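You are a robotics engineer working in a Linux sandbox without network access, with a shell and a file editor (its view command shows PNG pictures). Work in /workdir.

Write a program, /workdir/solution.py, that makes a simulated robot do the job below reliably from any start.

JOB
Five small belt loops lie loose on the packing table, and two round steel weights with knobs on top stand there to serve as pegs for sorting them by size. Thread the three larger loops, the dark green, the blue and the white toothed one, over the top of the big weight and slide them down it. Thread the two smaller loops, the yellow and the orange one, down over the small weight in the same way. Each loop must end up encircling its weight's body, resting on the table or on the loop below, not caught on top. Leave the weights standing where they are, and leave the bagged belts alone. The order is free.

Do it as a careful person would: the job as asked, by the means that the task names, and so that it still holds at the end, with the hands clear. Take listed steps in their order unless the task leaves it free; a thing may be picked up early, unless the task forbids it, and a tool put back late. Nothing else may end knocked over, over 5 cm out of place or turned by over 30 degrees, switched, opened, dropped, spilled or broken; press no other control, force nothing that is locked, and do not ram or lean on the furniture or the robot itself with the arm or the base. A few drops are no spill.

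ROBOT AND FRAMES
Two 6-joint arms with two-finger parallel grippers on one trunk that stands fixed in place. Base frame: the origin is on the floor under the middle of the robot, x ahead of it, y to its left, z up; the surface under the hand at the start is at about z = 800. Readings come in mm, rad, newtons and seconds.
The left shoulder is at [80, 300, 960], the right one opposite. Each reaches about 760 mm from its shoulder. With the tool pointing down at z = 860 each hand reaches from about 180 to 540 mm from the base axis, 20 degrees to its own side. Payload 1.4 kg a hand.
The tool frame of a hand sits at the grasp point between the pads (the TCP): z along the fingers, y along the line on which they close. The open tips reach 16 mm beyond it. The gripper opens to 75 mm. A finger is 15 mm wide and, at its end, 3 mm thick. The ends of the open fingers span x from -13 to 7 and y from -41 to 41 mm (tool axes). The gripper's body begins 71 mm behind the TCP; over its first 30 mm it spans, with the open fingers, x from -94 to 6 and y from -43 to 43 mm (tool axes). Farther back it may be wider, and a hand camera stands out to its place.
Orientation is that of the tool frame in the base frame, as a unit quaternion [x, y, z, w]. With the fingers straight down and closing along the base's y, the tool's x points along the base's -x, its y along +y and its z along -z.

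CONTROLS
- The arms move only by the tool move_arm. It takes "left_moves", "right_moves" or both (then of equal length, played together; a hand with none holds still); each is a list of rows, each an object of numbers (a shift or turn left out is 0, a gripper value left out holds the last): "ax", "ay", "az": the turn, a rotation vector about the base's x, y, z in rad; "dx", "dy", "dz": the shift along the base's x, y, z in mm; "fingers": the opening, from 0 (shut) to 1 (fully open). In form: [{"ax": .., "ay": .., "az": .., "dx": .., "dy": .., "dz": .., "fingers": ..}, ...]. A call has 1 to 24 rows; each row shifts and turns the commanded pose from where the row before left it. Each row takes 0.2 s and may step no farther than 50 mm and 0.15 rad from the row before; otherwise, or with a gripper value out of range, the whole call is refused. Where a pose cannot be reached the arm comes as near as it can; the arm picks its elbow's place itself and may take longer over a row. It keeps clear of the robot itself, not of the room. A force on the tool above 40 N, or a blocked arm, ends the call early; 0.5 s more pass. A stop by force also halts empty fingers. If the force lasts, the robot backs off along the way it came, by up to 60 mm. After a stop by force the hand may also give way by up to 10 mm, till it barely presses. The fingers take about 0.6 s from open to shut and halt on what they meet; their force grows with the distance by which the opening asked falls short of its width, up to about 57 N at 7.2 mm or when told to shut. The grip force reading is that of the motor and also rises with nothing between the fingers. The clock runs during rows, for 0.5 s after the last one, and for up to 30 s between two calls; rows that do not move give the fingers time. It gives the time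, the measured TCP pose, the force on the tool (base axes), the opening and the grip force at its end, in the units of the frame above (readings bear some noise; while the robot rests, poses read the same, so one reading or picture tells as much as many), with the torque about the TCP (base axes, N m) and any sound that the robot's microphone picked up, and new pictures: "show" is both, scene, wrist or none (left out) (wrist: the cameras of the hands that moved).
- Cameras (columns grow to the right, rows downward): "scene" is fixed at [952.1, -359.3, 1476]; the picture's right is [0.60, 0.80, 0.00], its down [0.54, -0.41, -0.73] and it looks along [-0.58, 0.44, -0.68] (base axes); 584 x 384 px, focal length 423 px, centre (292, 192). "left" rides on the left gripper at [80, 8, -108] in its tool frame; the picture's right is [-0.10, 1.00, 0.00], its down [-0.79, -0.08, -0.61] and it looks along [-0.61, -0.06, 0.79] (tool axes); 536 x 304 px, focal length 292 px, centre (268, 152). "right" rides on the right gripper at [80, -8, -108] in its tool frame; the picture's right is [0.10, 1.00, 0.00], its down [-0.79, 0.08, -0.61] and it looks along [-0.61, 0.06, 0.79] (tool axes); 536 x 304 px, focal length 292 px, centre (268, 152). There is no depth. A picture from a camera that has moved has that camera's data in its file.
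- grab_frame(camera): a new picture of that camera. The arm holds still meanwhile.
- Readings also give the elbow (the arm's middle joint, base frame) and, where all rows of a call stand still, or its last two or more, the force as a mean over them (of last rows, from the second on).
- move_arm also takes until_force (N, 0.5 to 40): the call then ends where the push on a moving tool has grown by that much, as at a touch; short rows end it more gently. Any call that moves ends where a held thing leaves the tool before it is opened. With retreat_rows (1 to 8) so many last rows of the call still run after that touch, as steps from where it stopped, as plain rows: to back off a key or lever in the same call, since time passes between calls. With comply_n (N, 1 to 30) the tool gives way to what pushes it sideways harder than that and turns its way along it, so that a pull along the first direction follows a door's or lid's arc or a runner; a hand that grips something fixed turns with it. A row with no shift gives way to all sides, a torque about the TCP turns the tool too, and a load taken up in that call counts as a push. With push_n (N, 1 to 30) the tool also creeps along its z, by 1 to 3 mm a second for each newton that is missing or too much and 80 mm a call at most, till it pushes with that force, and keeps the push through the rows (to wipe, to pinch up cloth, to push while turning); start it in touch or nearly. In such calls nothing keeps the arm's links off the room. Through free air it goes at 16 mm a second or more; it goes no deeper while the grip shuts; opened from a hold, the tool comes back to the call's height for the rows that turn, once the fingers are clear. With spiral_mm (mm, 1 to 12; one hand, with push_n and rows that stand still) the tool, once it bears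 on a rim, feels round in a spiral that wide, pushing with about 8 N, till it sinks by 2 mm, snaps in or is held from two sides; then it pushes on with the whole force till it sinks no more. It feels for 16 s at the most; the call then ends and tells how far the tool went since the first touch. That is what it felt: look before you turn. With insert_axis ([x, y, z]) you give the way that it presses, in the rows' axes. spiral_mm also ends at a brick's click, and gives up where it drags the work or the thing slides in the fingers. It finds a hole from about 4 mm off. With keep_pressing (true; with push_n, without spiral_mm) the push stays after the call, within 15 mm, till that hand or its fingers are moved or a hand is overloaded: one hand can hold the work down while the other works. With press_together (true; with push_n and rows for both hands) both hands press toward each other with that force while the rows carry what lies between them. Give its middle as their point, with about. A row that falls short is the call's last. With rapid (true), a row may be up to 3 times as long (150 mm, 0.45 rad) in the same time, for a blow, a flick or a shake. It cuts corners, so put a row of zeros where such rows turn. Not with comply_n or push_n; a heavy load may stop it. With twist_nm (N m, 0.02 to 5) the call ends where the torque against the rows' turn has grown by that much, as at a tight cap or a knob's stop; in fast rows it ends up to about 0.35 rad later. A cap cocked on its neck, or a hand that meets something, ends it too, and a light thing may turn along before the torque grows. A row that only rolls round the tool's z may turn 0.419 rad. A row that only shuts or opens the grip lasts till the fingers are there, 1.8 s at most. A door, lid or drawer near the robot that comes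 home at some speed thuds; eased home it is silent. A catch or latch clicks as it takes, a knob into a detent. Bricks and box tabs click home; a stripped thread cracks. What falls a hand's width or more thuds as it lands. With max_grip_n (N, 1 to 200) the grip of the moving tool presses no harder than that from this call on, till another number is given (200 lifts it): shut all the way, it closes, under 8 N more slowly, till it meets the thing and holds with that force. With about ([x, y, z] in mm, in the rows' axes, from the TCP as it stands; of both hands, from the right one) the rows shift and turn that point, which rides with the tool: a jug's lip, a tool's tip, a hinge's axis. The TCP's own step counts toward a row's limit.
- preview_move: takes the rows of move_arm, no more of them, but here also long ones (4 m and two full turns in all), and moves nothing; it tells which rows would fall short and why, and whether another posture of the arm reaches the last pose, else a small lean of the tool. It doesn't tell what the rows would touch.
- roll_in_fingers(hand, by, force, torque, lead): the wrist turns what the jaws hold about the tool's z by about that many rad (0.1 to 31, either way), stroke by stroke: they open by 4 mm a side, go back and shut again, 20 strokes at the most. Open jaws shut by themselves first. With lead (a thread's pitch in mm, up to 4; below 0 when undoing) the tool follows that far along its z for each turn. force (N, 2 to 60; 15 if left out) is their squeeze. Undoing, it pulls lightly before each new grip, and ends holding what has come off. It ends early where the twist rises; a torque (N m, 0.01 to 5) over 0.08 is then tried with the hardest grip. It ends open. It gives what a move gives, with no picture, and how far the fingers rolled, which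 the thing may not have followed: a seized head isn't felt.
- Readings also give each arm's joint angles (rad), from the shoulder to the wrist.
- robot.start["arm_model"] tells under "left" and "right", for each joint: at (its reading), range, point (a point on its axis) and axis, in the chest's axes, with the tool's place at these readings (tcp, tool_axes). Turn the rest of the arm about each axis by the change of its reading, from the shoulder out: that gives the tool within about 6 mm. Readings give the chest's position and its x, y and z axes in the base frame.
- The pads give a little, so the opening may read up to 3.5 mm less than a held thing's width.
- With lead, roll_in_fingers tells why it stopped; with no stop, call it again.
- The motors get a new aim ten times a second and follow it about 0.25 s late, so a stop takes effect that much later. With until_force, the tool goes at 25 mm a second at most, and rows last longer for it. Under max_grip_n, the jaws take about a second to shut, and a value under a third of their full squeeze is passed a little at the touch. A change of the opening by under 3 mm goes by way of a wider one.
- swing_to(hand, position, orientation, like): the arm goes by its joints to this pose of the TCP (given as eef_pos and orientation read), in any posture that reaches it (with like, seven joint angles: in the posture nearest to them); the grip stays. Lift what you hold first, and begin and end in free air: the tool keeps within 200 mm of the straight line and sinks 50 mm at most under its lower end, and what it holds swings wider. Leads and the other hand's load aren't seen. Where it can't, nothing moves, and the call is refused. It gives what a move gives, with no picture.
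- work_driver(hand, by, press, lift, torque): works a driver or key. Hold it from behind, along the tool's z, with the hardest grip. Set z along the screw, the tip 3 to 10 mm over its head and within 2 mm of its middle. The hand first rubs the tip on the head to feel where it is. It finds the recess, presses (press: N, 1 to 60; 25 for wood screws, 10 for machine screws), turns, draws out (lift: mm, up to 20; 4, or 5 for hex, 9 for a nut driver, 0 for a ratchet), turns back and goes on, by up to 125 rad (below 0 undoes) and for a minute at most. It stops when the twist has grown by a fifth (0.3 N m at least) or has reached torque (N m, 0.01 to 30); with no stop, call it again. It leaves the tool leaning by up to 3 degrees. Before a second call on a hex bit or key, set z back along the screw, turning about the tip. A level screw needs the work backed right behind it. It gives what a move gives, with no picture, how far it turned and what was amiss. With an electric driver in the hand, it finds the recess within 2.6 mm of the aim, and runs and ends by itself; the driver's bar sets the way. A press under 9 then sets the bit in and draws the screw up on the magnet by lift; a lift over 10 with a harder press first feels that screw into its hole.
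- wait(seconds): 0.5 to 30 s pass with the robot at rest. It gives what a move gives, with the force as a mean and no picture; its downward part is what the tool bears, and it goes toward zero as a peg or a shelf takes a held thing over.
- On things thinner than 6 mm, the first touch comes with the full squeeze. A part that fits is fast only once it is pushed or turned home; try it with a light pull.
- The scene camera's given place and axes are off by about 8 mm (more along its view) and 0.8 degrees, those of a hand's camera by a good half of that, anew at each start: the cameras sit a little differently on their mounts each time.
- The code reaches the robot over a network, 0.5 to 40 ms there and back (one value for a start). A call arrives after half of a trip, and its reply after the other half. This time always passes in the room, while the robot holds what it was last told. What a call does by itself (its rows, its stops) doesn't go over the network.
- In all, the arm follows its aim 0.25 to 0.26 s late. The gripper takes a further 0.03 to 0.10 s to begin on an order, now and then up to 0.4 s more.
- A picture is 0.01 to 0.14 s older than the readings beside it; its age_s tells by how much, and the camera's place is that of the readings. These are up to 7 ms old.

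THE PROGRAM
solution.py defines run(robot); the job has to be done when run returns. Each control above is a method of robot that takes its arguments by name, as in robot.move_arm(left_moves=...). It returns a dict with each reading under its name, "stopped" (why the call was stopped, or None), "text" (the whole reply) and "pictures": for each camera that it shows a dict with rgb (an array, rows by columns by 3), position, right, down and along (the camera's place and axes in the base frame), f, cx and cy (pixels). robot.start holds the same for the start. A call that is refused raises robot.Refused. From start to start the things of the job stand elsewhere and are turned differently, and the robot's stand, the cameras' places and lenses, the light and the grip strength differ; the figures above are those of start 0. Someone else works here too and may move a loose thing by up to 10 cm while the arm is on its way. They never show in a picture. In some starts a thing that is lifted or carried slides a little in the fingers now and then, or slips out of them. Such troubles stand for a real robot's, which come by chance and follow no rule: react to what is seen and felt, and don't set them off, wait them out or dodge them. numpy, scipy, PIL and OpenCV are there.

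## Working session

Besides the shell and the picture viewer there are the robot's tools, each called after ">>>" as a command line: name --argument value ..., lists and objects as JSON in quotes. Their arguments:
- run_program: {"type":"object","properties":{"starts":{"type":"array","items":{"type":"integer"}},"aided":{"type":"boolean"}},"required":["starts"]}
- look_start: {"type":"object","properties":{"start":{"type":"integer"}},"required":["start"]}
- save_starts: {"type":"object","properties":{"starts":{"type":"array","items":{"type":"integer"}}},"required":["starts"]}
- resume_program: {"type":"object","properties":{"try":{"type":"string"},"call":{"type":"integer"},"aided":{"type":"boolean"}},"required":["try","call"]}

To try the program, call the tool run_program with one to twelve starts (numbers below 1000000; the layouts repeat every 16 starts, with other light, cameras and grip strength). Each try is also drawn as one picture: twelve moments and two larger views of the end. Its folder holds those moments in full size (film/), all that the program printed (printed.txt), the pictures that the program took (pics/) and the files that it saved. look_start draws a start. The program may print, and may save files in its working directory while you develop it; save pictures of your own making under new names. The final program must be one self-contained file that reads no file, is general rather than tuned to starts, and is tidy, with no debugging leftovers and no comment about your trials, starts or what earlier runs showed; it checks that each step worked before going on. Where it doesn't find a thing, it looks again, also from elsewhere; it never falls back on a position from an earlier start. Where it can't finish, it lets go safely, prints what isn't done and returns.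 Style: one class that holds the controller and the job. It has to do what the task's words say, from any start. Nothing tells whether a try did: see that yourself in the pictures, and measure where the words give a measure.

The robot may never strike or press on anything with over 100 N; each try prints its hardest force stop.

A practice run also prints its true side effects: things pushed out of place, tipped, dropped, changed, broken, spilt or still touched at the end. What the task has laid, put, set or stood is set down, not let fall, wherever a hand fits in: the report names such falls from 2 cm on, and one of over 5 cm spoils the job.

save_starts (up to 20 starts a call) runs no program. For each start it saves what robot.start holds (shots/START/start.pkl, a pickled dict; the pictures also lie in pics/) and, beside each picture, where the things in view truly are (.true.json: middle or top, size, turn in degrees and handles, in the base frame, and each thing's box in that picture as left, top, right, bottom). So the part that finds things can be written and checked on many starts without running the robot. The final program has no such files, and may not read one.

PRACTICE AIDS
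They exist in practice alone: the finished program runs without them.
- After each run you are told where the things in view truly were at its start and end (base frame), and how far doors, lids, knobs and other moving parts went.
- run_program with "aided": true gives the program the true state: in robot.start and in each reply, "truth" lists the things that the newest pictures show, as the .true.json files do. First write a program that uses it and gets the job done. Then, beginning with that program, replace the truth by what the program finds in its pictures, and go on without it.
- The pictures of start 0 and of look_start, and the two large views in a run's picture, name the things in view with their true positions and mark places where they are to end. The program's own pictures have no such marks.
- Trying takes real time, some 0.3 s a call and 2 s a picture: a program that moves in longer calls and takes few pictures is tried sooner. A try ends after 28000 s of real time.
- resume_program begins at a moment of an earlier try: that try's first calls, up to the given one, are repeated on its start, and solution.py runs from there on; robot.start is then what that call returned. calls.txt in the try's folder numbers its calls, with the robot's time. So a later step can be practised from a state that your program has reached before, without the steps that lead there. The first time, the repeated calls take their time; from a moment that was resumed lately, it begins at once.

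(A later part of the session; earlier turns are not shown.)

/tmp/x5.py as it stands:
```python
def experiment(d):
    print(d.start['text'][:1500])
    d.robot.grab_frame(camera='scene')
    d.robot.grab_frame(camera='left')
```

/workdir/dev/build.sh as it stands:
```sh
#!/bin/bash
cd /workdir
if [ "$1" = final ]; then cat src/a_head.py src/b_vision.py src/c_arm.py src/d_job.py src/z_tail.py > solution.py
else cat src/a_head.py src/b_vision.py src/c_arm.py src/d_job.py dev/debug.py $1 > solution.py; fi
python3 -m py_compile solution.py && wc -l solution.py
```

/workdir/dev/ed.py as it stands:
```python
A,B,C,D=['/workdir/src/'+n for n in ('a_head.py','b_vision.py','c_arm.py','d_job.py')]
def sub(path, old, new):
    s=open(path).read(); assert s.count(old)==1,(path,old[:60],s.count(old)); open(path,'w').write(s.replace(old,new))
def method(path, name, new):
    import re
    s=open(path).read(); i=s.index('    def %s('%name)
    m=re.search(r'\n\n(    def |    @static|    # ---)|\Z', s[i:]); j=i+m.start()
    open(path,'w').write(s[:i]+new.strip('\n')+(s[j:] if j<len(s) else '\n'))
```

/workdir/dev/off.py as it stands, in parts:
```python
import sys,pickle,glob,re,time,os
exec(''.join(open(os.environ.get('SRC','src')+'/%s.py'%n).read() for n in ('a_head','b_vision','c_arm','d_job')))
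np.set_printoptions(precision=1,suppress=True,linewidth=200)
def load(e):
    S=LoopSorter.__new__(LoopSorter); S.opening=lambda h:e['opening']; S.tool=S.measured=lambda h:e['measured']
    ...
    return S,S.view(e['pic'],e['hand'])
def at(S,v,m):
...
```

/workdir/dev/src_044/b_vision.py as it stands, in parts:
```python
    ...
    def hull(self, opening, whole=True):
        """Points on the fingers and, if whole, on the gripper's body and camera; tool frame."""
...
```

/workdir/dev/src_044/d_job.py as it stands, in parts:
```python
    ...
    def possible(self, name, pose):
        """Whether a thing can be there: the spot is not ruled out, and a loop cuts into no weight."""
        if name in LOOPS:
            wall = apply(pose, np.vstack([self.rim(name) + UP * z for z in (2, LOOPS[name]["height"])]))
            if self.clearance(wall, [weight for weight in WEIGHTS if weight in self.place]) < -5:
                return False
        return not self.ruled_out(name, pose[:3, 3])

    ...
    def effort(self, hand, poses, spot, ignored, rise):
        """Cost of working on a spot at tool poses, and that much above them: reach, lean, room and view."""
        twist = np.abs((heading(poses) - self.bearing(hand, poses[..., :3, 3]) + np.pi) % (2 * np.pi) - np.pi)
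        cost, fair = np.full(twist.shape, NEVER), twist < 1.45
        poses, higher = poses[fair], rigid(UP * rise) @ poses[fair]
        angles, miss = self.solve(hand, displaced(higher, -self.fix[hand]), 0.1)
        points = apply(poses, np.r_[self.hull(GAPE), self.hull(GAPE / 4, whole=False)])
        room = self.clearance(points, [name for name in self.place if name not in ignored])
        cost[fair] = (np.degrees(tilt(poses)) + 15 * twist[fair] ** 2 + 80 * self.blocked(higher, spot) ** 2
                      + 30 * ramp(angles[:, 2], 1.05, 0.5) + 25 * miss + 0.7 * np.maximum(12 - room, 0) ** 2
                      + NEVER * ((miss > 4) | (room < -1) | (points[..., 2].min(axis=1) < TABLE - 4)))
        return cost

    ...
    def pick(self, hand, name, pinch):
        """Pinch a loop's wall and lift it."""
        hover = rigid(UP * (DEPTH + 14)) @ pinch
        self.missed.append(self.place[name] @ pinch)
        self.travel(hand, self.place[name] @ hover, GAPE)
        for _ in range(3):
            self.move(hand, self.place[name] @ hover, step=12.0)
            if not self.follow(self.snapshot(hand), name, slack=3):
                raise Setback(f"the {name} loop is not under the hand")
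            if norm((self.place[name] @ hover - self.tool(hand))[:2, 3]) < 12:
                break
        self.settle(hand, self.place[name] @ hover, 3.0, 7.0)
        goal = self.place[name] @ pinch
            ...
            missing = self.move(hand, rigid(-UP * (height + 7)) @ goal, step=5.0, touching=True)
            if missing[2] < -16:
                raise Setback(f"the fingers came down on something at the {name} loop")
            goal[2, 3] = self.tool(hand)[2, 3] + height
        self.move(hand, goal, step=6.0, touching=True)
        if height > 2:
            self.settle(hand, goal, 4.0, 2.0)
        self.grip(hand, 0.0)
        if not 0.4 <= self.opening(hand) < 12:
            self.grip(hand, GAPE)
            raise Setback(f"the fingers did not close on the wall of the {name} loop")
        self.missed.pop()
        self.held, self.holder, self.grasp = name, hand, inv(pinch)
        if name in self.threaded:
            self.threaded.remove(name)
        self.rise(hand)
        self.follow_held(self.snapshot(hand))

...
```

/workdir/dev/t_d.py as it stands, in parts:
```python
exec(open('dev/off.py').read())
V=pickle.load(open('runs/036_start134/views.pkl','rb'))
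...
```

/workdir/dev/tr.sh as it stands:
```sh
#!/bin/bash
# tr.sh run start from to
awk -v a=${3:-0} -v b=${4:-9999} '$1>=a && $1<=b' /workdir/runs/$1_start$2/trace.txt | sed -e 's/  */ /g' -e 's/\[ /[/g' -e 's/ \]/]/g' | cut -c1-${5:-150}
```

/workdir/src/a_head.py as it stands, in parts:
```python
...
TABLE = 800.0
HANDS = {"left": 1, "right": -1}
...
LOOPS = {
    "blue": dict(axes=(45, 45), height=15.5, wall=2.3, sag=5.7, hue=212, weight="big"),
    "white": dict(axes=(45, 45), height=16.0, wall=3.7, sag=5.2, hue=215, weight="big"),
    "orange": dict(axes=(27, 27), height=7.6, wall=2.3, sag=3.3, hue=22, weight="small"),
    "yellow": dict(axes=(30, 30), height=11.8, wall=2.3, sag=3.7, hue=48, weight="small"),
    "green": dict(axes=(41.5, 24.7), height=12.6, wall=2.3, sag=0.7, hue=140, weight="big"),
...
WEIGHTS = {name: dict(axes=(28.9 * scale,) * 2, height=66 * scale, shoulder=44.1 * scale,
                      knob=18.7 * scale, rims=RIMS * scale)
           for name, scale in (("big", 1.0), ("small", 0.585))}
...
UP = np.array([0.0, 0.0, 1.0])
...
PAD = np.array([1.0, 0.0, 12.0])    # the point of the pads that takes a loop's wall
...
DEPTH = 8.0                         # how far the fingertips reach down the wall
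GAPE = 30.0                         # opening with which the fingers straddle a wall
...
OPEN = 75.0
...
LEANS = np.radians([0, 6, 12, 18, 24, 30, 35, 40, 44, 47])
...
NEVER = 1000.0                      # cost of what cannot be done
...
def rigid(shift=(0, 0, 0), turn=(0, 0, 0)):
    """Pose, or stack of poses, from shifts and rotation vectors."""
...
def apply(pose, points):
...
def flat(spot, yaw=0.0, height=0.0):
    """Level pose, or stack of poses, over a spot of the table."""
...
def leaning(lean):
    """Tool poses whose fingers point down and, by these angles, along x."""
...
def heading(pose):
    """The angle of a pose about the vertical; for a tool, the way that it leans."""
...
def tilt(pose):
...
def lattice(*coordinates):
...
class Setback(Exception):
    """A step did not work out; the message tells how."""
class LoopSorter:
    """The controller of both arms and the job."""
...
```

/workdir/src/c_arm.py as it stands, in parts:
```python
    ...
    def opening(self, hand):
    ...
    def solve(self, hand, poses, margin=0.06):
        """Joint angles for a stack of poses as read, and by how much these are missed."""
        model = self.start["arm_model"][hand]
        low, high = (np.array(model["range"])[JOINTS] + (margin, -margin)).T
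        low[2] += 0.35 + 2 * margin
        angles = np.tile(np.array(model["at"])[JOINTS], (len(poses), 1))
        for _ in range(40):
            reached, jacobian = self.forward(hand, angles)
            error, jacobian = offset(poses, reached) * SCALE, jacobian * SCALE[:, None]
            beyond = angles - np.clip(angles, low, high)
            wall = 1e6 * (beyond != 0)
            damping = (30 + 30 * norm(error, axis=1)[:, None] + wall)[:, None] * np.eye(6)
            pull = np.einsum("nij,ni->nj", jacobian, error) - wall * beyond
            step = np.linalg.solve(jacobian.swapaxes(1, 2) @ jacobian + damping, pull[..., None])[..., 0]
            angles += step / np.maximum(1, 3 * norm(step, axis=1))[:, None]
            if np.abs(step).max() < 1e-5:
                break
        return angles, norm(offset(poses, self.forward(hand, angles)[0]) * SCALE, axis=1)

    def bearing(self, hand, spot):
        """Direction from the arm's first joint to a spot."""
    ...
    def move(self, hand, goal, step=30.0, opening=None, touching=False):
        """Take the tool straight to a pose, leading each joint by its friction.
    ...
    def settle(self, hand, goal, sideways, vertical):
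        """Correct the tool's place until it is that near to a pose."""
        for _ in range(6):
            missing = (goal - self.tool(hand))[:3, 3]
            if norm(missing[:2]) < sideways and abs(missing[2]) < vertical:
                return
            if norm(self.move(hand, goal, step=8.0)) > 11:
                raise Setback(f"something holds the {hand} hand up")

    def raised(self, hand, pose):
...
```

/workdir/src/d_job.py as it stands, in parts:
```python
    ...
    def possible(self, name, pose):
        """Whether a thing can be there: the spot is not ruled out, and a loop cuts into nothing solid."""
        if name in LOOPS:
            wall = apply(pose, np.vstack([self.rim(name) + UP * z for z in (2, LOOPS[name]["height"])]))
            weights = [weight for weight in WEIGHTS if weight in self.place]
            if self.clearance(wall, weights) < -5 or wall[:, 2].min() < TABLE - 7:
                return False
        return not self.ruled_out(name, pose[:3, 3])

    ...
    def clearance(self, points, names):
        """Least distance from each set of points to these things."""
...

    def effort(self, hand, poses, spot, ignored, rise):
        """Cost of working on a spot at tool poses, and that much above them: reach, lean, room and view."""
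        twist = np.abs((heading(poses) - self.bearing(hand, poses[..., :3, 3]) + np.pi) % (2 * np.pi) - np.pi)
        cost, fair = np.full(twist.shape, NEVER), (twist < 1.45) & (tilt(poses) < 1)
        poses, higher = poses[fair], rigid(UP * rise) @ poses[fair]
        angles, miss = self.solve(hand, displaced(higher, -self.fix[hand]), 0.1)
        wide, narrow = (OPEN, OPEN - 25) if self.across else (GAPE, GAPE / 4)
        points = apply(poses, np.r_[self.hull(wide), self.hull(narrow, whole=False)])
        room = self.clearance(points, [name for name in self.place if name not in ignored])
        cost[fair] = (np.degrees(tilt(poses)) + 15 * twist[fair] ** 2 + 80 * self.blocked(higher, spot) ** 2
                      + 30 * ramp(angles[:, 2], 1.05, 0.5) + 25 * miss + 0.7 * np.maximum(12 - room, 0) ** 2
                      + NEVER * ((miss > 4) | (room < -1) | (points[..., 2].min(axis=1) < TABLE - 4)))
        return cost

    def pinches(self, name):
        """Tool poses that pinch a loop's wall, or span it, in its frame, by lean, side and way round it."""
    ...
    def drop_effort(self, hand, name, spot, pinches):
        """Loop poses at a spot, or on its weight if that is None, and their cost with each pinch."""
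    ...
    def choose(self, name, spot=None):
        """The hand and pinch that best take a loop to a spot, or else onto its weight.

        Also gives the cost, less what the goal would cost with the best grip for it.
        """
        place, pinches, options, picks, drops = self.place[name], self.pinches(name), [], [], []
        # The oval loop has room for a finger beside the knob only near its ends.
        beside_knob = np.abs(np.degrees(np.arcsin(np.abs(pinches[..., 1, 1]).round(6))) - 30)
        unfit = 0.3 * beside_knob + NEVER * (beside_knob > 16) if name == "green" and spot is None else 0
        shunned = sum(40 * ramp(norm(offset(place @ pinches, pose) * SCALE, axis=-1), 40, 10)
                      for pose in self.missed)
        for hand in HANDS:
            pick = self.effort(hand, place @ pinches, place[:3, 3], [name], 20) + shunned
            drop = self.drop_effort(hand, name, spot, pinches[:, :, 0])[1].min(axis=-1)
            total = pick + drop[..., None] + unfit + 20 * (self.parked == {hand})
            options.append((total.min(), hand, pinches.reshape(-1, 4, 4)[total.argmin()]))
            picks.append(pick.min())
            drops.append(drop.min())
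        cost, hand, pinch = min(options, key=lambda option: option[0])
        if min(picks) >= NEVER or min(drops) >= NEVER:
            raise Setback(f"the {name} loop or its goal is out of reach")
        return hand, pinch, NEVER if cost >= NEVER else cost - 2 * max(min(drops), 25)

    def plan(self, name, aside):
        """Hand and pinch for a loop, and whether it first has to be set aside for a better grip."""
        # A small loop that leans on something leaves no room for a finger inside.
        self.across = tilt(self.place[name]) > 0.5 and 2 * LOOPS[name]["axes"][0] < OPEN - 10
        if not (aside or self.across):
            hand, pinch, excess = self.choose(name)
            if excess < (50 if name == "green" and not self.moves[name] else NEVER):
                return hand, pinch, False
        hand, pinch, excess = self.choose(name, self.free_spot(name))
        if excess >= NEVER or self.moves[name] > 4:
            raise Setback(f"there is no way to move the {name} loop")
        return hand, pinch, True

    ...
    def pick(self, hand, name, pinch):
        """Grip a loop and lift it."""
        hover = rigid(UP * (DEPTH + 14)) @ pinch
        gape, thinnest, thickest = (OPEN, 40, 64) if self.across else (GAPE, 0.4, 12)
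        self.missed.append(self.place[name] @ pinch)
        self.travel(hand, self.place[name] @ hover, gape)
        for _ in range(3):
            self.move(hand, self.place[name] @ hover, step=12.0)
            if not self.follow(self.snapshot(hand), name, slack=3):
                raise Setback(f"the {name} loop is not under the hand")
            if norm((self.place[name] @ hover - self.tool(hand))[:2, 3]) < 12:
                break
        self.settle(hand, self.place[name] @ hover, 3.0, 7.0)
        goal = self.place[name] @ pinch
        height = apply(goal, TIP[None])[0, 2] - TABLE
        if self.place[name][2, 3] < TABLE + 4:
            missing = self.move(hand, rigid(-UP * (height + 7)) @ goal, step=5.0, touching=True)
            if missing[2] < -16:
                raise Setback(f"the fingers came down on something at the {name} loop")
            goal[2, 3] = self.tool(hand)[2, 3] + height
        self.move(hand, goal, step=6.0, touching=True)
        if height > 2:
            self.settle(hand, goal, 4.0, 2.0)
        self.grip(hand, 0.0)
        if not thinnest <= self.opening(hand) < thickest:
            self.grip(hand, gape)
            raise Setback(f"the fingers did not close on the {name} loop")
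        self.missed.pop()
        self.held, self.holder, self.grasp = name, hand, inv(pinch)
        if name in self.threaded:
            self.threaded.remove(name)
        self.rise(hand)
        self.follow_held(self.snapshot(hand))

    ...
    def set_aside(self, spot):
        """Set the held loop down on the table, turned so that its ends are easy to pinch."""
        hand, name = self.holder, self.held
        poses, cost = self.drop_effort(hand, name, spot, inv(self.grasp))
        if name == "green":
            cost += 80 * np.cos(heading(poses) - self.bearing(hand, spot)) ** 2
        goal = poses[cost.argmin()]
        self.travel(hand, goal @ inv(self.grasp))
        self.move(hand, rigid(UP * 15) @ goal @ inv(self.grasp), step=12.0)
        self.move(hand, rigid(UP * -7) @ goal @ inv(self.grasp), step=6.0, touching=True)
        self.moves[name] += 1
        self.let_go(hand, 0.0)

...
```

```bash
cd /workdir; cp dev/src_044/*.py src/; cat > /tmp/e.py <<'E'
exec(open('dev/ed.py').read())
sub(C,'''            self.move(hand, goal, step=8.0)
''','''            if norm(self.move(hand, goal, step=8.0)) > 11:
                raise Setback(f"something holds the {hand} hand up")
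''')
sub(C,'''np.abs(step).max() < 1e-5''','''(np.abs(step) < 1e-5).all()''')
sub(D,'''        """Whether a thing can be there: the spot is not ruled out, and a loop cuts into no weight."""
''','''        """Whether a thing can be there: the spot is not ruled out, and a loop cuts into nothing solid."""
''')
sub(D,'''            if self.clearance(wall, [weight for weight in WEIGHTS if weight in self.place]) < -5:
                return False
''','''            weights = [weight for weight in WEIGHTS if weight in self.place]
            if self.clearance(wall, weights) < -5 or wall[:, 2].min() < TABLE - 7:
                return False
''')
sub(D,'''        cost, fair = np.full(twist.shape, NEVER), twist < 1.45
''','''        cost, fair = np.full(twist.shape, NEVER), (twist < 1.45) & (tilt(poses) < 1)
''')
sub(D,'''poses, spot, ignored, rise):''','''poses, spot, ignored, rise=20, gape=GAPE):''')
sub(D,'''np.r_[self.hull(GAPE), self.hull(GAPE / 4, whole=False)]''','''np.r_[self.hull(gape), self.hull(gape - 22.5, whole=False)]''')
sub(D,'''place[:3, 3], [name], 20) + shunned''','''place[:3, 3], [name]) + shunned''')
sub(D,'''    def plan(self, name, aside):
        """Hand and pinch for a loop, and whether it first has to be set aside for a better grip."""
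''','''    def span(self, name):
        """The hand and the tool pose, in a tilted loop's frame, that best grip it across its width."""
        place, options = self.place[name], []
        middle = apply(place, UP[None] * LOOPS[name]["height"] / 2)[0]
        lean, twist, roll = lattice(LEANS, (-0.4, 0, 0.4), np.radians(np.arange(-80, 81, 10))).T
        for hand in HANDS:
            tools = flat(middle, self.bearing(hand, middle) + twist, middle[2] - TABLE) @ leaning(lean)
            tools = tools @ rigid(turn=np.outer(roll, UP)) @ rigid(-PAD)
            askew = tools[:, :3, 1] @ place[:3, 2]
            cost = self.effort(hand, tools, middle, [name], gape=OPEN) + NEVER * (askew / 0.45) ** 2
            options.append((cost.min(), hand, inv(place) @ tools[cost.argmin()]))
        cost, hand, grip = min(options, key=lambda option: option[0])
        if cost >= NEVER:
            raise Setback(f"the {name} loop leans where no hand can take it")
        return hand, grip

    def plan(self, name, aside):
        """Hand and grip for a loop, and whether it first has to be set aside for a better one."""
        if tilt(self.place[name]) > 0.5 and 2 * LOOPS[name]["axes"][0] < OPEN - 10:
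            return *self.span(name), True    # a small loop that leans leaves no room for a finger inside
''')
sub(D,'''        """Pinch a loop's wall and lift it."""
        hover = rigid(UP * (DEPTH + 14)) @ pinch
''','''        """Grip a loop, by its wall or across its width, and lift it."""
        hover, across = rigid(UP * (DEPTH + 14)) @ pinch, norm(apply(pinch, PAD[None])[0, :2]) < 5
        gape, thinnest, thickest = (OPEN, 40, 64) if across else (GAPE, 0.4, 12)
''')
sub(D,'''@ hover, GAPE)''','''@ hover, gape)''')
sub(D,'''        if self.place[name][2, 3] < TABLE + 4:
''','''        if self.place[name][2, 3] < TABLE + 4 and not across:
''')
sub(D,'''        if not 0.4 <= self.opening(hand) < 12:
            self.grip(hand, GAPE)
            raise Setback(f"the fingers did not close on the wall of the {name} loop")
''','''        if not thinnest <= self.opening(hand) < thickest:
            self.grip(hand, gape)
            raise Setback(f"the fingers did not close on the {name} loop")
''')
sub(D,'''        """Set the held loop down on the table, turned so that its ends are easy to pinch."""
        hand, name = self.holder, self.held
        poses, cost = self.drop_effort(hand, name, spot, inv(self.grasp))
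''','''        """Set the held loop down, as level as the grip allows, and with its ends easy to pinch."""
        hand, name = self.holder, self.held
        yaw, slope = np.radians(lattice(np.arange(0, 360, 10), np.arange(-60, 61, 15))).T
        poses = flat(spot, yaw, LOOPS[name]["axes"][0] * np.abs(np.sin(slope)))
        poses = poses @ rigid(turn=np.outer(slope, self.grasp[1, :3]))
        cost = self.effort(hand, poses @ inv(self.grasp), spot, [name]) + 300 * np.abs(slope)
''')
E
python3 /tmp/e.py; awk 'length>110 {print FILENAME": "FNR}' src/*.py
cat > dev/t_lean.py <<'E'
exec(open('dev/off.py').read())
st=pickle.load(open(sorted(glob.glob('shots/*/start.pkl'))[0],'rb'))
class R: start=st
for s,n,name in ((183,16,'orange'),(187,11,'orange'),(188,17,'yellow'),(186,18,'orange')):
    V=pickle.load(open('runs/043_start%d/views.pkl'%s,'rb')); S=LoopSorter(R); S.place=dict(V[n]['place']); w=S.place['small']
    print(s,name,(inv(w)@S.place[name])[:3,3],S.place[name][:3,2].round(2).tolist(),w[:3,3])
    t=time.time(); h,g=S.span(name); T=S.place[name]@g; print('  ',h,np.degrees(tilt(T)),np.degrees(heading(T)),g[2,1].round(2),time.time()-t)
    spot=np.array([450,150,803.]); grasp=inv(g)
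    yaw, slope = np.radians(lattice(np.arange(0, 360, 10), np.arange(-60, 61, 15))).T
    poses = flat(spot, yaw, LOOPS[name]["axes"][0] * np.abs(np.sin(slope)))@ rigid(turn=np.outer(slope, grasp[1, :3]))
    S.place={}; cost=S.effort(h,poses@g,spot,[name])+300*np.abs(slope); i=cost.argmin(); print('   down',cost[i],np.degrees(slope[i]),np.degrees(tilt(poses[i]@g)))
E
python3 dev/t_lean.py; dev/build.sh dev/x5.py
```

```text
183 orange [ -6.7 -12.   21.1] [-0.42, -0.75, 0.51] [472.9  86.3 800. ]
   right 30.000000000000004 56.79378909008732 -0.02 0.3653712272644043
   down 361.6286309893497 -59.99999999999999 30.227461677349368
187 orange [-2.9 -3.4 22.2] [-0.61, -0.44, 0.65] [477.  259.4 800. ]
   left 1.2074182697257333e-06 36.595804547232355 0.01 0.5092520713806152
   down 140.50163827893002 -14.999999999999998 34.19070651062506
188 yellow [14.2 -3.2 18.7] [0.77, -0.12, 0.63] [543.9 135.4 800. ]
   left 23.999999999999975 -9.369073286559702 -0.03 0.4335503578186035
   down 201.73801193905337 29.999999999999996 44.64583944627907
186 orange [-13.9 -16.1  31. ] [-0.81, 0.31, 0.5] [593.5 180.7 800. ]
   left 47.0 -53.55247242051329 0.0 0.4613173007965088
   down 50.52550819343272 0.0 26.855932007876586
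1230 solution.py
```

>>> run_program --starts '[220,221,222,223,224,225,226,227,228,229]' --aided true

```text
start 220: the program ran to its end; ended at 166 s after 94 calls; force stops 0; side effects: none; picture: runs/045_start220/film.png
truly, at the start (base frame, mm): 60 mm flat belt middle [406.0, 80.0, 806.0], turned -41.0 degrees; check weight middle [532.0, 142.0, 819.0], turned 9.0 degrees; 54 mm flat belt middle [471.0, 231.0, 804.0], turned 46.0 degrees; 90 mm timing belt middle [379.0, -34.0, 808.0], turned -73.0 degrees; check weight middle [527.0, 33.0, 833.0], turned 150.0 degrees; 90 mm flat belt middle [459.0, -182.0, 808.0], turned 23.0 degrees; green belt middle [602.0, -149.0, 806.0], turned 97.0 degrees; packing list middle [740.0, 280.0, 800.0], its own corners [[686.0, 163.0, 800.0], [868.0, 268.0, 801.0], [794.0, 397.0, 800.0], [612.0, 292.0, 800.0]], 100% lying open; bag of belts middle [701.0, -562.0, 890.0], turned 93.0 degrees
truly, at the end (base frame, mm): 60 mm flat belt middle [406.0, 80.0, 806.0], turned -41.0 degrees; check weight middle [535.0, 146.0, 819.0], turned 12.0 degrees; 54 mm flat belt middle [534.0, 142.0, 804.0], turned -34.0 degrees; 90 mm timing belt middle [379.0, -34.0, 808.0], turned -73.0 degrees; check weight middle [527.0, 33.0, 833.0], turned 150.0 degrees; 90 mm flat belt middle [459.0, -182.0, 808.0], turned 23.0 degrees; green belt middle [602.0, -149.0, 806.0], turned 97.0 degrees
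staged orange 22
Setback: the orange loop caught on the small weight.
staged orange 13
Setback: the orange loop is no longer in the fingers.
Setback: the orange loop is no longer in the fingers.
Setback: the orange loop is not seen in the fingers.
['orange']

start 221: the program ran to its end; ended at 52 s after 30 calls; force stops 0; side effects: none; picture: runs/045_start221/film.png
truly, at the start (base frame, mm): 60 mm flat belt middle [486.0, 117.0, 806.0], turned 104.0 degrees; check weight middle [572.0, 146.0, 819.0], turned 63.0 degrees; 54 mm flat belt middle [391.0, 205.0, 804.0], turned 33.0 degrees; 90 mm timing belt middle [431.0, -48.0, 808.0], turned 160.0 degrees; check weight middle [549.0, 15.0, 833.0], turned -64.0 degrees; 90 mm flat belt middle [450.0, -160.0, 808.0], turned 90.0 degrees; green belt middle [624.0, -162.0, 806.0], turned 27.0 degrees; packing list middle [790.0, 330.0, 800.0], its own corners [[736.0, 213.0, 800.0], [918.0, 318.0, 801.0], [844.0, 447.0, 800.0], [662.0, 342.0, 800.0]], 100% lying open; bag of belts middle [751.0, -512.0, 890.0], turned 93.0 degrees
truly, at the end (base frame, mm): 60 mm flat belt middle [568.0, 144.0, 806.0], turned 85.0 degrees; check weight middle [572.0, 146.0, 819.0], turned 63.0 degrees; 54 mm flat belt middle [391.0, 205.0, 804.0], turned 33.0 degrees; 90 mm timing belt middle [431.0, -48.0, 808.0], turned 160.0 degrees; check weight middle [549.0, 15.0, 833.0], turned -64.0 degrees; 90 mm flat belt middle [450.0, -160.0, 808.0], turned 90.0 degrees; green belt middle [624.0, -162.0, 806.0], turned 27.0 degrees
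staged yellow 18
Setback: the yellow loop is no longer in the fingers.
['yellow']

start 222: the program ran to its end; ended at 54 s after 29 calls; force stops 0; side effects: none; picture: runs/045_start222/film.png
truly, at the start (base frame, mm): 60 mm flat belt middle [489.0, 103.0, 806.0], turned 173.0 degrees; check weight middle [580.0, 147.0, 819.0], turned -154.0 degrees; 54 mm flat belt middle [405.0, 198.0, 804.0], turned -142.0 degrees; 90 mm timing belt middle [475.0, -24.0, 808.0], turned -29.0 degrees; check weight middle [597.0, 7.0, 833.0], turned 95.0 degrees; 90 mm flat belt middle [397.0, -179.0, 808.0], turned -74.0 degrees; green belt middle [620.0, -173.0, 806.0], turned 68.0 degrees; packing list middle [790.0, 280.0, 800.0], its own corners [[736.0, 163.0, 800.0], [918.0, 268.0, 801.0], [844.0, 397.0, 800.0], [662.0, 292.0, 800.0]], 100% lying open
truly, at the end (base frame, mm): 60 mm flat belt middle [580.0, 145.0, 806.0], turned 175.0 degrees; check weight middle [580.0, 147.0, 819.0], turned -154.0 degrees; 54 mm flat belt middle [405.0, 198.0, 804.0], turned -142.0 degrees; 90 mm timing belt middle [475.0, -24.0, 808.0], turned -29.0 degrees; check weight middle [597.0, 7.0, 833.0], turned 95.0 degrees; 90 mm flat belt middle [397.0, -179.0, 808.0], turned -74.0 degrees; green belt middle [620.0, -173.0, 806.0], turned 68.0 degrees
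staged yellow 21
Setback: the yellow loop is no longer in the fingers.
['yellow']

start 223: the program ran to its end; ended at 61 s after 36 calls; force stops 0; side effects: none; picture: runs/045_start223/film.png
truly, at the start (base frame, mm): 60 mm flat belt middle [388.0, 111.0, 806.0], turned -130.0 degrees; check weight middle [490.0, 223.0, 819.0], turned 2.0 degrees; 54 mm flat belt middle [415.0, 240.0, 804.0], turned 99.0 degrees; 90 mm timing belt middle [444.0, 7.0, 808.0], turned -166.0 degrees; check weight middle [574.0, 38.0, 833.0], turned 135.0 degrees; 90 mm flat belt middle [439.0, -139.0, 808.0], turned 169.0 degrees; green belt middle [702.0, -144.0, 806.0], turned 62.0 degrees; packing list middle [790.0, 330.0, 800.0], its own corners [[736.0, 213.0, 800.0], [918.0, 318.0, 801.0], [844.0, 447.0, 800.0], [662.0, 342.0, 800.0]], 100% lying open; bag of belts middle [751.0, -512.0, 890.0], turned 93.0 degrees
truly, at the end (base frame, mm): 60 mm flat belt middle [492.0, 221.0, 806.0], turned -88.0 degrees; check weight middle [490.0, 223.0, 819.0], turned 2.0 degrees; 54 mm flat belt middle [415.0, 240.0, 804.0], turned 99.0 degrees; 90 mm timing belt middle [444.0, 7.0, 808.0], turned -166.0 degrees; check weight middle [574.0, 38.0, 833.0], turned 135.0 degrees; 90 mm flat belt middle [439.0, -139.0, 808.0], turned 169.0 degrees; green belt middle [702.0, -144.0, 806.0], turned 62.0 degrees
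Setback: the yellow loop is not under the hand.
staged yellow 17
Setback: the yellow loop is no longer in the fingers.
['yellow']

start 224: the program ran to its end; ended at 52 s after 29 calls; force stops 0; side effects: none; picture: runs/045_start224/film.png
truly, at the start (base frame, mm): 60 mm flat belt middle [412.0, 70.0, 806.0], turned -34.0 degrees; check weight middle [592.0, 124.0, 819.0], turned -86.0 degrees; 54 mm flat belt middle [496.0, 207.0, 804.0], turned 77.0 degrees; 90 mm timing belt middle [438.0, -44.0, 808.0], turned 93.0 degrees; check weight middle [528.0, 51.0, 833.0], turned 10.0 degrees; 90 mm flat belt middle [429.0, -193.0, 808.0], turned -157.0 degrees; green belt middle [611.0, -147.0, 806.0], turned 49.0 degrees; packing list middle [790.0, 280.0, 800.0], its own corners [[736.0, 163.0, 800.0], [918.0, 268.0, 801.0], [844.0, 397.0, 800.0], [662.0, 292.0, 800.0]], 100% lying open
truly, at the end (base frame, mm): 60 mm flat belt middle [595.0, 118.0, 806.0], turned -7.0 degrees; check weight middle [592.0, 124.0, 819.0], turned -86.0 degrees; 54 mm flat belt middle [496.0, 207.0, 804.0], turned 77.0 degrees; 90 mm timing belt middle [438.0, -44.0, 808.0], turned 93.0 degrees; check weight middle [528.0, 51.0, 833.0], turned 10.0 degrees; 90 mm flat belt middle [429.0, -193.0, 808.0], turned -157.0 degrees; green belt middle [611.0, -147.0, 806.0], turned 49.0 degrees
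staged yellow 16
Setback: the yellow loop is no longer in the fingers.
['yellow']

start 225: the program ran to its end; ended at 297 s after 170 calls; force stops 0; side effects: small flat belt tipped; picture: runs/045_start225/film.png
truly, at the start (base frame, mm): 60 mm flat belt middle [421.0, 39.0, 806.0], turned -113.0 degrees; check weight middle [570.0, 154.0, 819.0], turned 45.0 degrees; 54 mm flat belt middle [417.0, 187.0, 804.0], turned -151.0 degrees; 90 mm timing belt middle [481.0, -84.0, 808.0], turned 81.0 degrees; check weight middle [575.0, 0.0, 833.0], turned -15.0 degrees; 90 mm flat belt middle [454.0, -203.0, 808.0], turned 110.0 degrees; green belt middle [699.0, -123.0, 806.0], turned 17.0 degrees; packing list middle [790.0, 280.0, 800.0], its own corners [[736.0, 163.0, 800.0], [918.0, 268.0, 801.0], [844.0, 397.0, 800.0], [662.0, 292.0, 800.0]], 100% lying open
truly, at the end (base frame, mm): 60 mm flat belt middle [421.0, 39.0, 806.0], turned -113.0 degrees; check weight middle [569.0, 154.0, 819.0], turned 44.0 degrees; 54 mm flat belt middle [567.0, 163.0, 825.0], turned -149.0 degrees; 90 mm timing belt middle [481.0, -84.0, 808.0], turned 81.0 degrees; check weight middle [575.0, 0.0, 833.0], turned -15.0 degrees; 90 mm flat belt middle [454.0, -203.0, 808.0], turned 110.0 degrees; green belt middle [699.0, -123.0, 806.0], turned 17.0 degrees
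staged orange 13
Setback: the orange loop is no longer in the fingers.
Setback: the orange loop is no longer in the fingers.
Setback: the orange loop is not seen in the fingers.
staged orange 14
Setback: the orange loop is no longer in the fingers.
Setback: the orange loop is no longer in the fingers.
Setback: the orange loop is no longer in the fingers.
Setback: the orange loop is no longer in the fingers.
Setback: the orange loop is no longer in the fingers.
Setback: the orange loop is no longer in the fingers.
Setback: the orange loop is no longer in the fingers.
[]

start 226: the program ran to its end; ended at 268 s after 147 calls; force stops 0; side effects: small flat belt tipped; picture: runs/045_start226/film.png
truly, at the start (base frame, mm): 60 mm flat belt middle [427.0, 34.0, 806.0], turned 92.0 degrees; check weight middle [504.0, 163.0, 819.0], turned -102.0 degrees; 54 mm flat belt middle [396.0, 230.0, 804.0], turned -111.0 degrees; 90 mm timing belt middle [444.0, -66.0, 808.0], turned 154.0 degrees; check weight middle [565.0, -44.0, 833.0], turned -178.0 degrees; 90 mm flat belt middle [414.0, -203.0, 808.0], turned -35.0 degrees; green belt middle [566.0, -146.0, 806.0], turned 33.0 degrees; packing list middle [790.0, 280.0, 800.0], its own corners [[736.0, 163.0, 800.0], [918.0, 268.0, 801.0], [844.0, 397.0, 800.0], [662.0, 292.0, 800.0]], 100% lying open
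truly, at the end (base frame, mm): 60 mm flat belt middle [427.0, 34.0, 806.0], turned 92.0 degrees; check weight middle [504.0, 162.0, 819.0], turned -102.0 degrees; 54 mm flat belt middle [497.0, 170.0, 822.0], turned -135.0 degrees; 90 mm timing belt middle [444.0, -66.0, 808.0], turned 154.0 degrees; check weight middle [565.0, -44.0, 833.0], turned -178.0 degrees; 90 mm flat belt middle [414.0, -203.0, 808.0], turned -35.0 degrees; green belt middle [566.0, -146.0, 806.0], turned 33.0 degrees
staged orange 22
Setback: the orange loop is no longer in the fingers.
Setback: the orange loop is no longer in the fingers.
Setback: the orange loop is no longer in the fingers.
Setback: the orange loop is no longer in the fingers.
Setback: the orange loop is no longer in the fingers.
Setback: the orange loop is no longer in the fingers.
Setback: the orange loop is no longer in the fingers.
Setback: the orange loop is no longer in the fingers.
Setback: the orange loop is no longer in the fingers.
Setback: the orange loop is no longer in the fingers.
[]

start 227: the program ran to its end; ended at 298 s after 167 calls; force stops 0; side effects: small flat belt tipped; picture: runs/045_start227/film.png
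truly, at the start (base frame, mm): 60 mm flat belt middle [376.0, 67.0, 806.0], turned 85.0 degrees; check weight middle [487.0, 179.0, 819.0], turned -52.0 degrees; 54 mm flat belt middle [354.0, 241.0, 804.0], turned -20.0 degrees; 90 mm timing belt middle [408.0, -72.0, 808.0], turned -27.0 degrees; check weight middle [544.0, -75.0, 833.0], turned 95.0 degrees; 90 mm flat belt middle [432.0, -201.0, 808.0], turned -35.0 degrees; green belt middle [594.0, -248.0, 806.0], turned -85.0 degrees; packing list middle [740.0, 280.0, 800.0], its own corners [[686.0, 163.0, 800.0], [868.0, 268.0, 801.0], [794.0, 397.0, 800.0], [612.0, 292.0, 800.0]], 100% lying open; bag of belts middle [701.0, -562.0, 890.0], turned 93.0 degrees
truly, at the end (base frame, mm): 60 mm flat belt middle [376.0, 67.0, 806.0], turned 85.0 degrees; check weight middle [487.0, 180.0, 819.0], turned -53.0 degrees; 54 mm flat belt middle [478.0, 173.0, 822.0], turned -52.0 degrees; 90 mm timing belt middle [408.0, -72.0, 808.0], turned -27.0 degrees; check weight middle [544.0, -75.0, 833.0], turned 95.0 degrees; 90 mm flat belt middle [432.0, -201.0, 808.0], turned -35.0 degrees; green belt middle [594.0, -248.0, 806.0], turned -85.0 degrees
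Setback: the orange loop is not under the hand.
staged orange 22
Setback: the orange loop is no longer in the fingers.
Setback: the orange loop is no longer in the fingers.
Setback: the orange loop is no longer in the fingers.
Setback: the orange loop is no longer in the fingers.
Setback: the orange loop is no longer in the fingers.
Setback: the orange loop is not seen in the fingers.
staged orange 17
Setback: the orange loop is no longer in the fingers.
Setback: the orange loop is no longer in the fingers.
Setback: the orange loop is no longer in the fingers.
[]

start 228: the program ran to its end; ended at 125 s after 69 calls; force stops 0; side effects: none; picture: runs/045_start228/film.png
truly, at the start (base frame, mm): 60 mm flat belt middle [391.0, 122.0, 806.0], turned -33.0 degrees; check weight middle [575.0, 204.0, 819.0], turned -29.0 degrees; 54 mm flat belt middle [449.0, 365.0, 804.0], turned -152.0 degrees; 90 mm timing belt middle [422.0, 14.0, 808.0], turned -71.0 degrees; check weight middle [553.0, 99.0, 833.0], turned 131.0 degrees; 90 mm flat belt middle [418.0, -128.0, 808.0], turned -91.0 degrees; green belt middle [624.0, -116.0, 806.0], turned -7.0 degrees; packing list middle [790.0, 330.0, 800.0], its own corners [[736.0, 213.0, 800.0], [918.0, 318.0, 801.0], [844.0, 447.0, 800.0], [662.0, 342.0, 800.0]], 100% lying open; bag of belts middle [751.0, -512.0, 890.0], turned 93.0 degrees
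truly, at the end (base frame, mm): 60 mm flat belt middle [570.0, 206.0, 806.0], turned -9.0 degrees; check weight middle [575.0, 204.0, 819.0], turned -29.0 degrees; 54 mm flat belt middle [449.0, 365.0, 804.0], turned -152.0 degrees; 90 mm timing belt middle [422.0, 14.0, 808.0], turned -71.0 degrees; check weight middle [553.0, 99.0, 833.0], turned 131.0 degrees; 90 mm flat belt middle [418.0, -128.0, 808.0], turned -91.0 degrees; green belt middle [624.0, -116.0, 806.0], turned -7.0 degrees
Setback: the yellow loop is not under the hand.
staged yellow 24
Setback: the yellow loop is no longer in the fingers.
Setback: the yellow loop is no longer in the fingers.
Setback: the yellow loop is no longer in the fingers.
['yellow']

start 229: the program ran to its end; ended at 163 s after 95 calls; force stops 0; side effects: none; picture: runs/045_start229/film.png
truly, at the start (base frame, mm): 60 mm flat belt middle [463.0, 91.0, 806.0], turned 177.0 degrees; check weight middle [564.0, 226.0, 819.0], turned -21.0 degrees; 54 mm flat belt middle [498.0, 348.0, 804.0], turned -107.0 degrees; 90 mm timing belt middle [446.0, -28.0, 808.0], turned 41.0 degrees; check weight middle [567.0, 16.0, 833.0], turned -90.0 degrees; 90 mm flat belt middle [470.0, -159.0, 808.0], turned 30.0 degrees; green belt middle [630.0, -181.0, 806.0], turned -83.0 degrees
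truly, at the end (base frame, mm): 60 mm flat belt middle [463.0, 91.0, 806.0], turned 177.0 degrees; check weight middle [569.0, 226.0, 819.0], turned -35.0 degrees; 54 mm flat belt middle [567.0, 227.0, 804.0], turned -74.0 degrees; 90 mm timing belt middle [446.0, -28.0, 808.0], turned 41.0 degrees; check weight middle [567.0, 16.0, 833.0], turned -90.0 degrees; 90 mm flat belt middle [470.0, -159.0, 808.0], turned 30.0 degrees; green belt middle [630.0, -181.0, 806.0], turned -83.0 degrees
staged orange 23
Setback: the orange loop is no longer in the fingers.
Setback: the orange loop is not seen in the fingers.
staged orange 14
Setback: the orange loop is no longer in the fingers.
Setback: the orange loop is no longer in the fingers.
Setback: the orange loop is no longer in the fingers.
['orange']
```

```bash
cd /workdir; n=$(grep -m1 STAGED runs/045_start226/trace.txt | awk '{print $1}'); dev/tr.sh 045 226 $n $((n+22)) 150; echo; grep -hE "grip 0|SETBACK|TRUTH" runs/045_start220/trace.txt runs/045_start229/trace.txt | sed -e 's/  */ /g' | cut -c1-130
```

```text
 20 36.4 grip 12.0 -> 12.2
 20 36.4 STAGED SLIP orange 22.226544188170518
 21 37.5 SETBACK the orange loop is no longer in the fingers
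 22 39.0 move l [473.4 134.7 905.7] lean 6 hd -30 miss [-0.8 0.7 -0.4] rot 0.1 F [-0.2, 1.1, -1.9] op 0.0 
 23 42.0 move l [300. 380. 950.] lean 0 hd 17 miss [0.9 -0.9 -1.2] rot 0.5 F [4.3, 1.1, 0.5] op 0.0 
 24 42.0 TRUTH orange [502.0, 244.0, 899.0] -> [497.0, 163.0, 825.0] tilt 51
 24 42.0 discover v8 None orange False False [497.0, 163.0, 825.0] 51
 25 45.1 move l [478.3 160.1 922.] lean 0 hd -18 miss [0.6 0.3 0.] rot 0.3 F [-7.1, 2.1, -2.1] op 74.8 
 26 45.9 fix [4.5 -8.9 4.7] [-1.7 0.8 -0.]
 26 45.9 discover v9 left orange [503.9 150.3 825.9] 49 [497.0, 163.0, 825.0] 51
 27 51.4 move l [482.1 157.6 902.] lean 0 hd -19 miss [0. -0.2 1.5] rot 0.4 F [1.3, 0.1, 1.4] op 74.8 
 28 52.1 match v10 orange 0.79 [0.2 0.5 0.6] [0.1 -0.1 0.] n 118 sp 13.6
 28 52.1 fix [4.4 -9.3 4.1] [-1.8 0.9 -0.]
 28 52.1 match v10 yellow 0.86 [-2.5 0.6 8.1] [-1.3 0.1 0.] n 118 sp 15.0
 28 52.1 match v10 small 0.68 [-0. 0.1 0.2] [0. 0.1 0.] n 243 sp 15.0
 29 55.7 move l [484.3 148.8 902.6] lean 6 hd 4 miss [-0.3 1.2 1.5] rot 0.3 F [5.8, -2.0, 0.6] op 74.8 
 30 57.3 move l [484.3 148.8 854.9] lean 6 hd 4 miss [-0.4 0.2 -1.7] rot 0.2 F [-0.6, 0.3, 1.3] op 74.8 
 31 58.0 match v11 orange 0.73 [1.1 3.3 -0.2] [0.1 -0.4 0.] n 118 sp 6.2
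 31 58.0 fix [3.5 -12.5 4.5] [-2. 1.3 -0.]
 32 59.2 move l [484.3 148.8 854.9] lean 6 hd 4 miss [2. 1.4 2.9] rot 0.5 F [3.9, -1.9, -1.5] op 74.8 
 33 60.8 move l [500.8 150. 840.5] lean 6 hd 4 miss [0.2 -0. -2.1] rot 0.3 F [-3.8, 0.2, 0.4] op 74.8 T
 34 61.8 move l [500.8 150. 840.5] lean 6 hd 4 miss [-0.1 0.2 1.5] rot 0.1 F [-0.1, -0.6, 2.4] op 74.8 
 35 62.9 grip 0.0 -> 50.0
 36 64.3 SETBACK the orange loop is no longer in the fingers
 37 65.7 move l [501. 149.9 902.7] lean 6 hd 4 miss [0.7 0.2 1.2] rot 0.2 F [-8.1, 1.9, -1.4] op 0.0 
 38 68.7 move l [300. 380. 950.] lean 0 hd 17 miss [1. -2.7 -0.1] rot 0.4 F [4.6, 0.2, 1.0] op 0.0 
 39 68.7 discover v12 None orange False False [496.0, 163.0, 825.0] 55
 40 71.8 move l [478.3 160.1 922.] lean 0 hd -18 miss [-0.2 -2. -1.7] rot 0.2 F [1.2, -0.7, -0.2] op 74.8 
 41 72.5 fix [3.4 -8.3 6.5] [-2.3 1. -0.]
 41 72.5 discover v13 left orange [501.4 150.3 827.9] 53 [496.0, 163.0, 825.0] 55
 42 77.1 move l [479.6 157.7 902.] lean 0 hd -19 miss [1.2 -0.5 1.6] rot 0.3 F [2.2, -0.8, 1.6] op 74.8 

 13 23.6 grip 0.0 -> 1.7
 21 36.7 grip 0.0 -> 1.7
 21 36.7 SETBACK the orange loop caught on the small weight
 28 48.9 SETBACK the orange loop is no longer in the fingers
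 31 54.4 TRUTH orange [514.0, 230.0, 897.0] -> [523.0, 138.0, 822.0] tilt 60
 40 75.0 grip 0.0 -> 52.8
 41 76.4 SETBACK the orange loop is no longer in the fingers
 44 80.9 TRUTH orange [523.0, 138.0, 822.0] -> [525.0, 136.0, 825.0] tilt 59
 54 103.0 grip 0.0 -> 46.5
 56 106.1 SETBACK the orange loop is not seen in the fingers
 63 116.7 TRUTH orange [526.0, 135.0, 910.0] -> [420.0, 202.0, 804.0] tilt 0
 72 133.9 grip 0.0 -> 1.7
 89 157.5 TRUTH small [532.0, 142.0, 819.0] -> [535.0, 146.0, 819.0] tilt 0
 89 157.5 TRUTH orange [532.0, 141.0, 816.0] -> [534.0, 142.0, 804.0] tilt 0
 13 23.4 grip 0.0 -> 1.3
 21 35.5 SETBACK the orange loop is no longer in the fingers
 24 39.8 TRUTH orange [533.0, 325.0, 897.0] -> [560.0, 216.0, 822.0] tilt 61
 33 59.8 grip 0.0 -> 45.8
 35 63.1 SETBACK the orange loop is not seen in the fingers
 42 75.5 TRUTH orange [564.0, 215.0, 909.0] -> [462.0, 229.0, 804.0] tilt 0
 51 92.0 grip 0.0 -> 1.3
 59 103.3 SETBACK the orange loop is no longer in the fingers
 62 107.7 TRUTH orange [503.0, 150.0, 897.0] -> [571.0, 227.0, 825.0] tilt 50
 72 125.8 grip 0.0 -> 52.3
 73 127.2 SETBACK the orange loop is no longer in the fingers
 76 131.7 TRUTH orange [571.0, 227.0, 825.0] -> [567.0, 226.0, 824.0] tilt 43
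 87 149.3 grip 0.0 -> 45.8
 88 151.1 SETBACK the orange loop is no longer in the fingers
 91 155.2 TRUTH small [563.0, 226.0, 819.0] -> [569.0, 226.0, 819.0] tilt 0
 91 155.2 TRUTH orange [567.0, 226.0, 824.0] -> [567.0, 227.0, 804.0] tilt 0
```

```bash
cd /workdir; cat > /tmp/e.py <<'E'
exec(open('dev/ed.py').read())
sub(D,'''            tools = flat(middle, self.bearing(hand, middle) + twist, middle[2] - TABLE) @ leaning(lean)
            tools = tools @ rigid(turn=np.outer(roll, UP)) @ rigid(-PAD)
''','''            over = flat(middle, self.bearing(hand, middle) + twist, middle[2] - TABLE + 2)
            tools = over @ leaning(lean) @ rigid(turn=np.outer(roll, UP))
''')
sub(D,'''norm(apply(pinch, PAD[None])[0, :2]) < 5''','''norm(pinch[:2, 3]) < 3''')
E
python3 /tmp/e.py; python3 dev/t_lean.py; python3 - <<'E'
exec(open('/workdir/dev/off.py').read().replace("os.environ.get('SRC','src')","'/workdir/src'"))
for n in LOOPS: print(n, norm(LoopSorter.pinches(n)[...,:2,3],axis=-1).min())
E
dev/build.sh dev/x5.py
```

```text
183 orange [ -6.7 -12.   21.1] [-0.42, -0.75, 0.51] [472.9  86.3 800. ]
   right 30.000000000000004 56.79378909008732 -0.02 0.332552433013916
   down 364.2098862261461 -59.99999999999999 30.227461677349368
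187 orange [-2.9 -3.4 22.2] [-0.61, -0.44, 0.65] [477.  259.4 800. ]
   left 1.2074182697257333e-06 36.595804547232355 0.01 0.294985294342041
   down 194.0891327018717 -29.999999999999996 19.195298921574093
188 yellow [14.2 -3.2 18.7] [0.77, -0.12, 0.63] [543.9 135.4 800. ]
   left 23.999999999999975 -9.369073286559702 -0.03 0.2609684467315674
   down 201.73840914886256 29.999999999999996 44.64583944627907
186 orange [-13.9 -16.1  31. ] [-0.81, 0.31, 0.5] [593.5 180.7 800. ]
   left 46.999999999999986 -53.66213492412007 -0.11 0.24465465545654297
   down 175.55328407928278 -29.999999999999996 18.38912801768382
blue 38.1508847375486
white 37.9508894000881
orange 22.551496763135695
yellow 25.151342036911657
green 22.851477113257246
1230 solution.py
```

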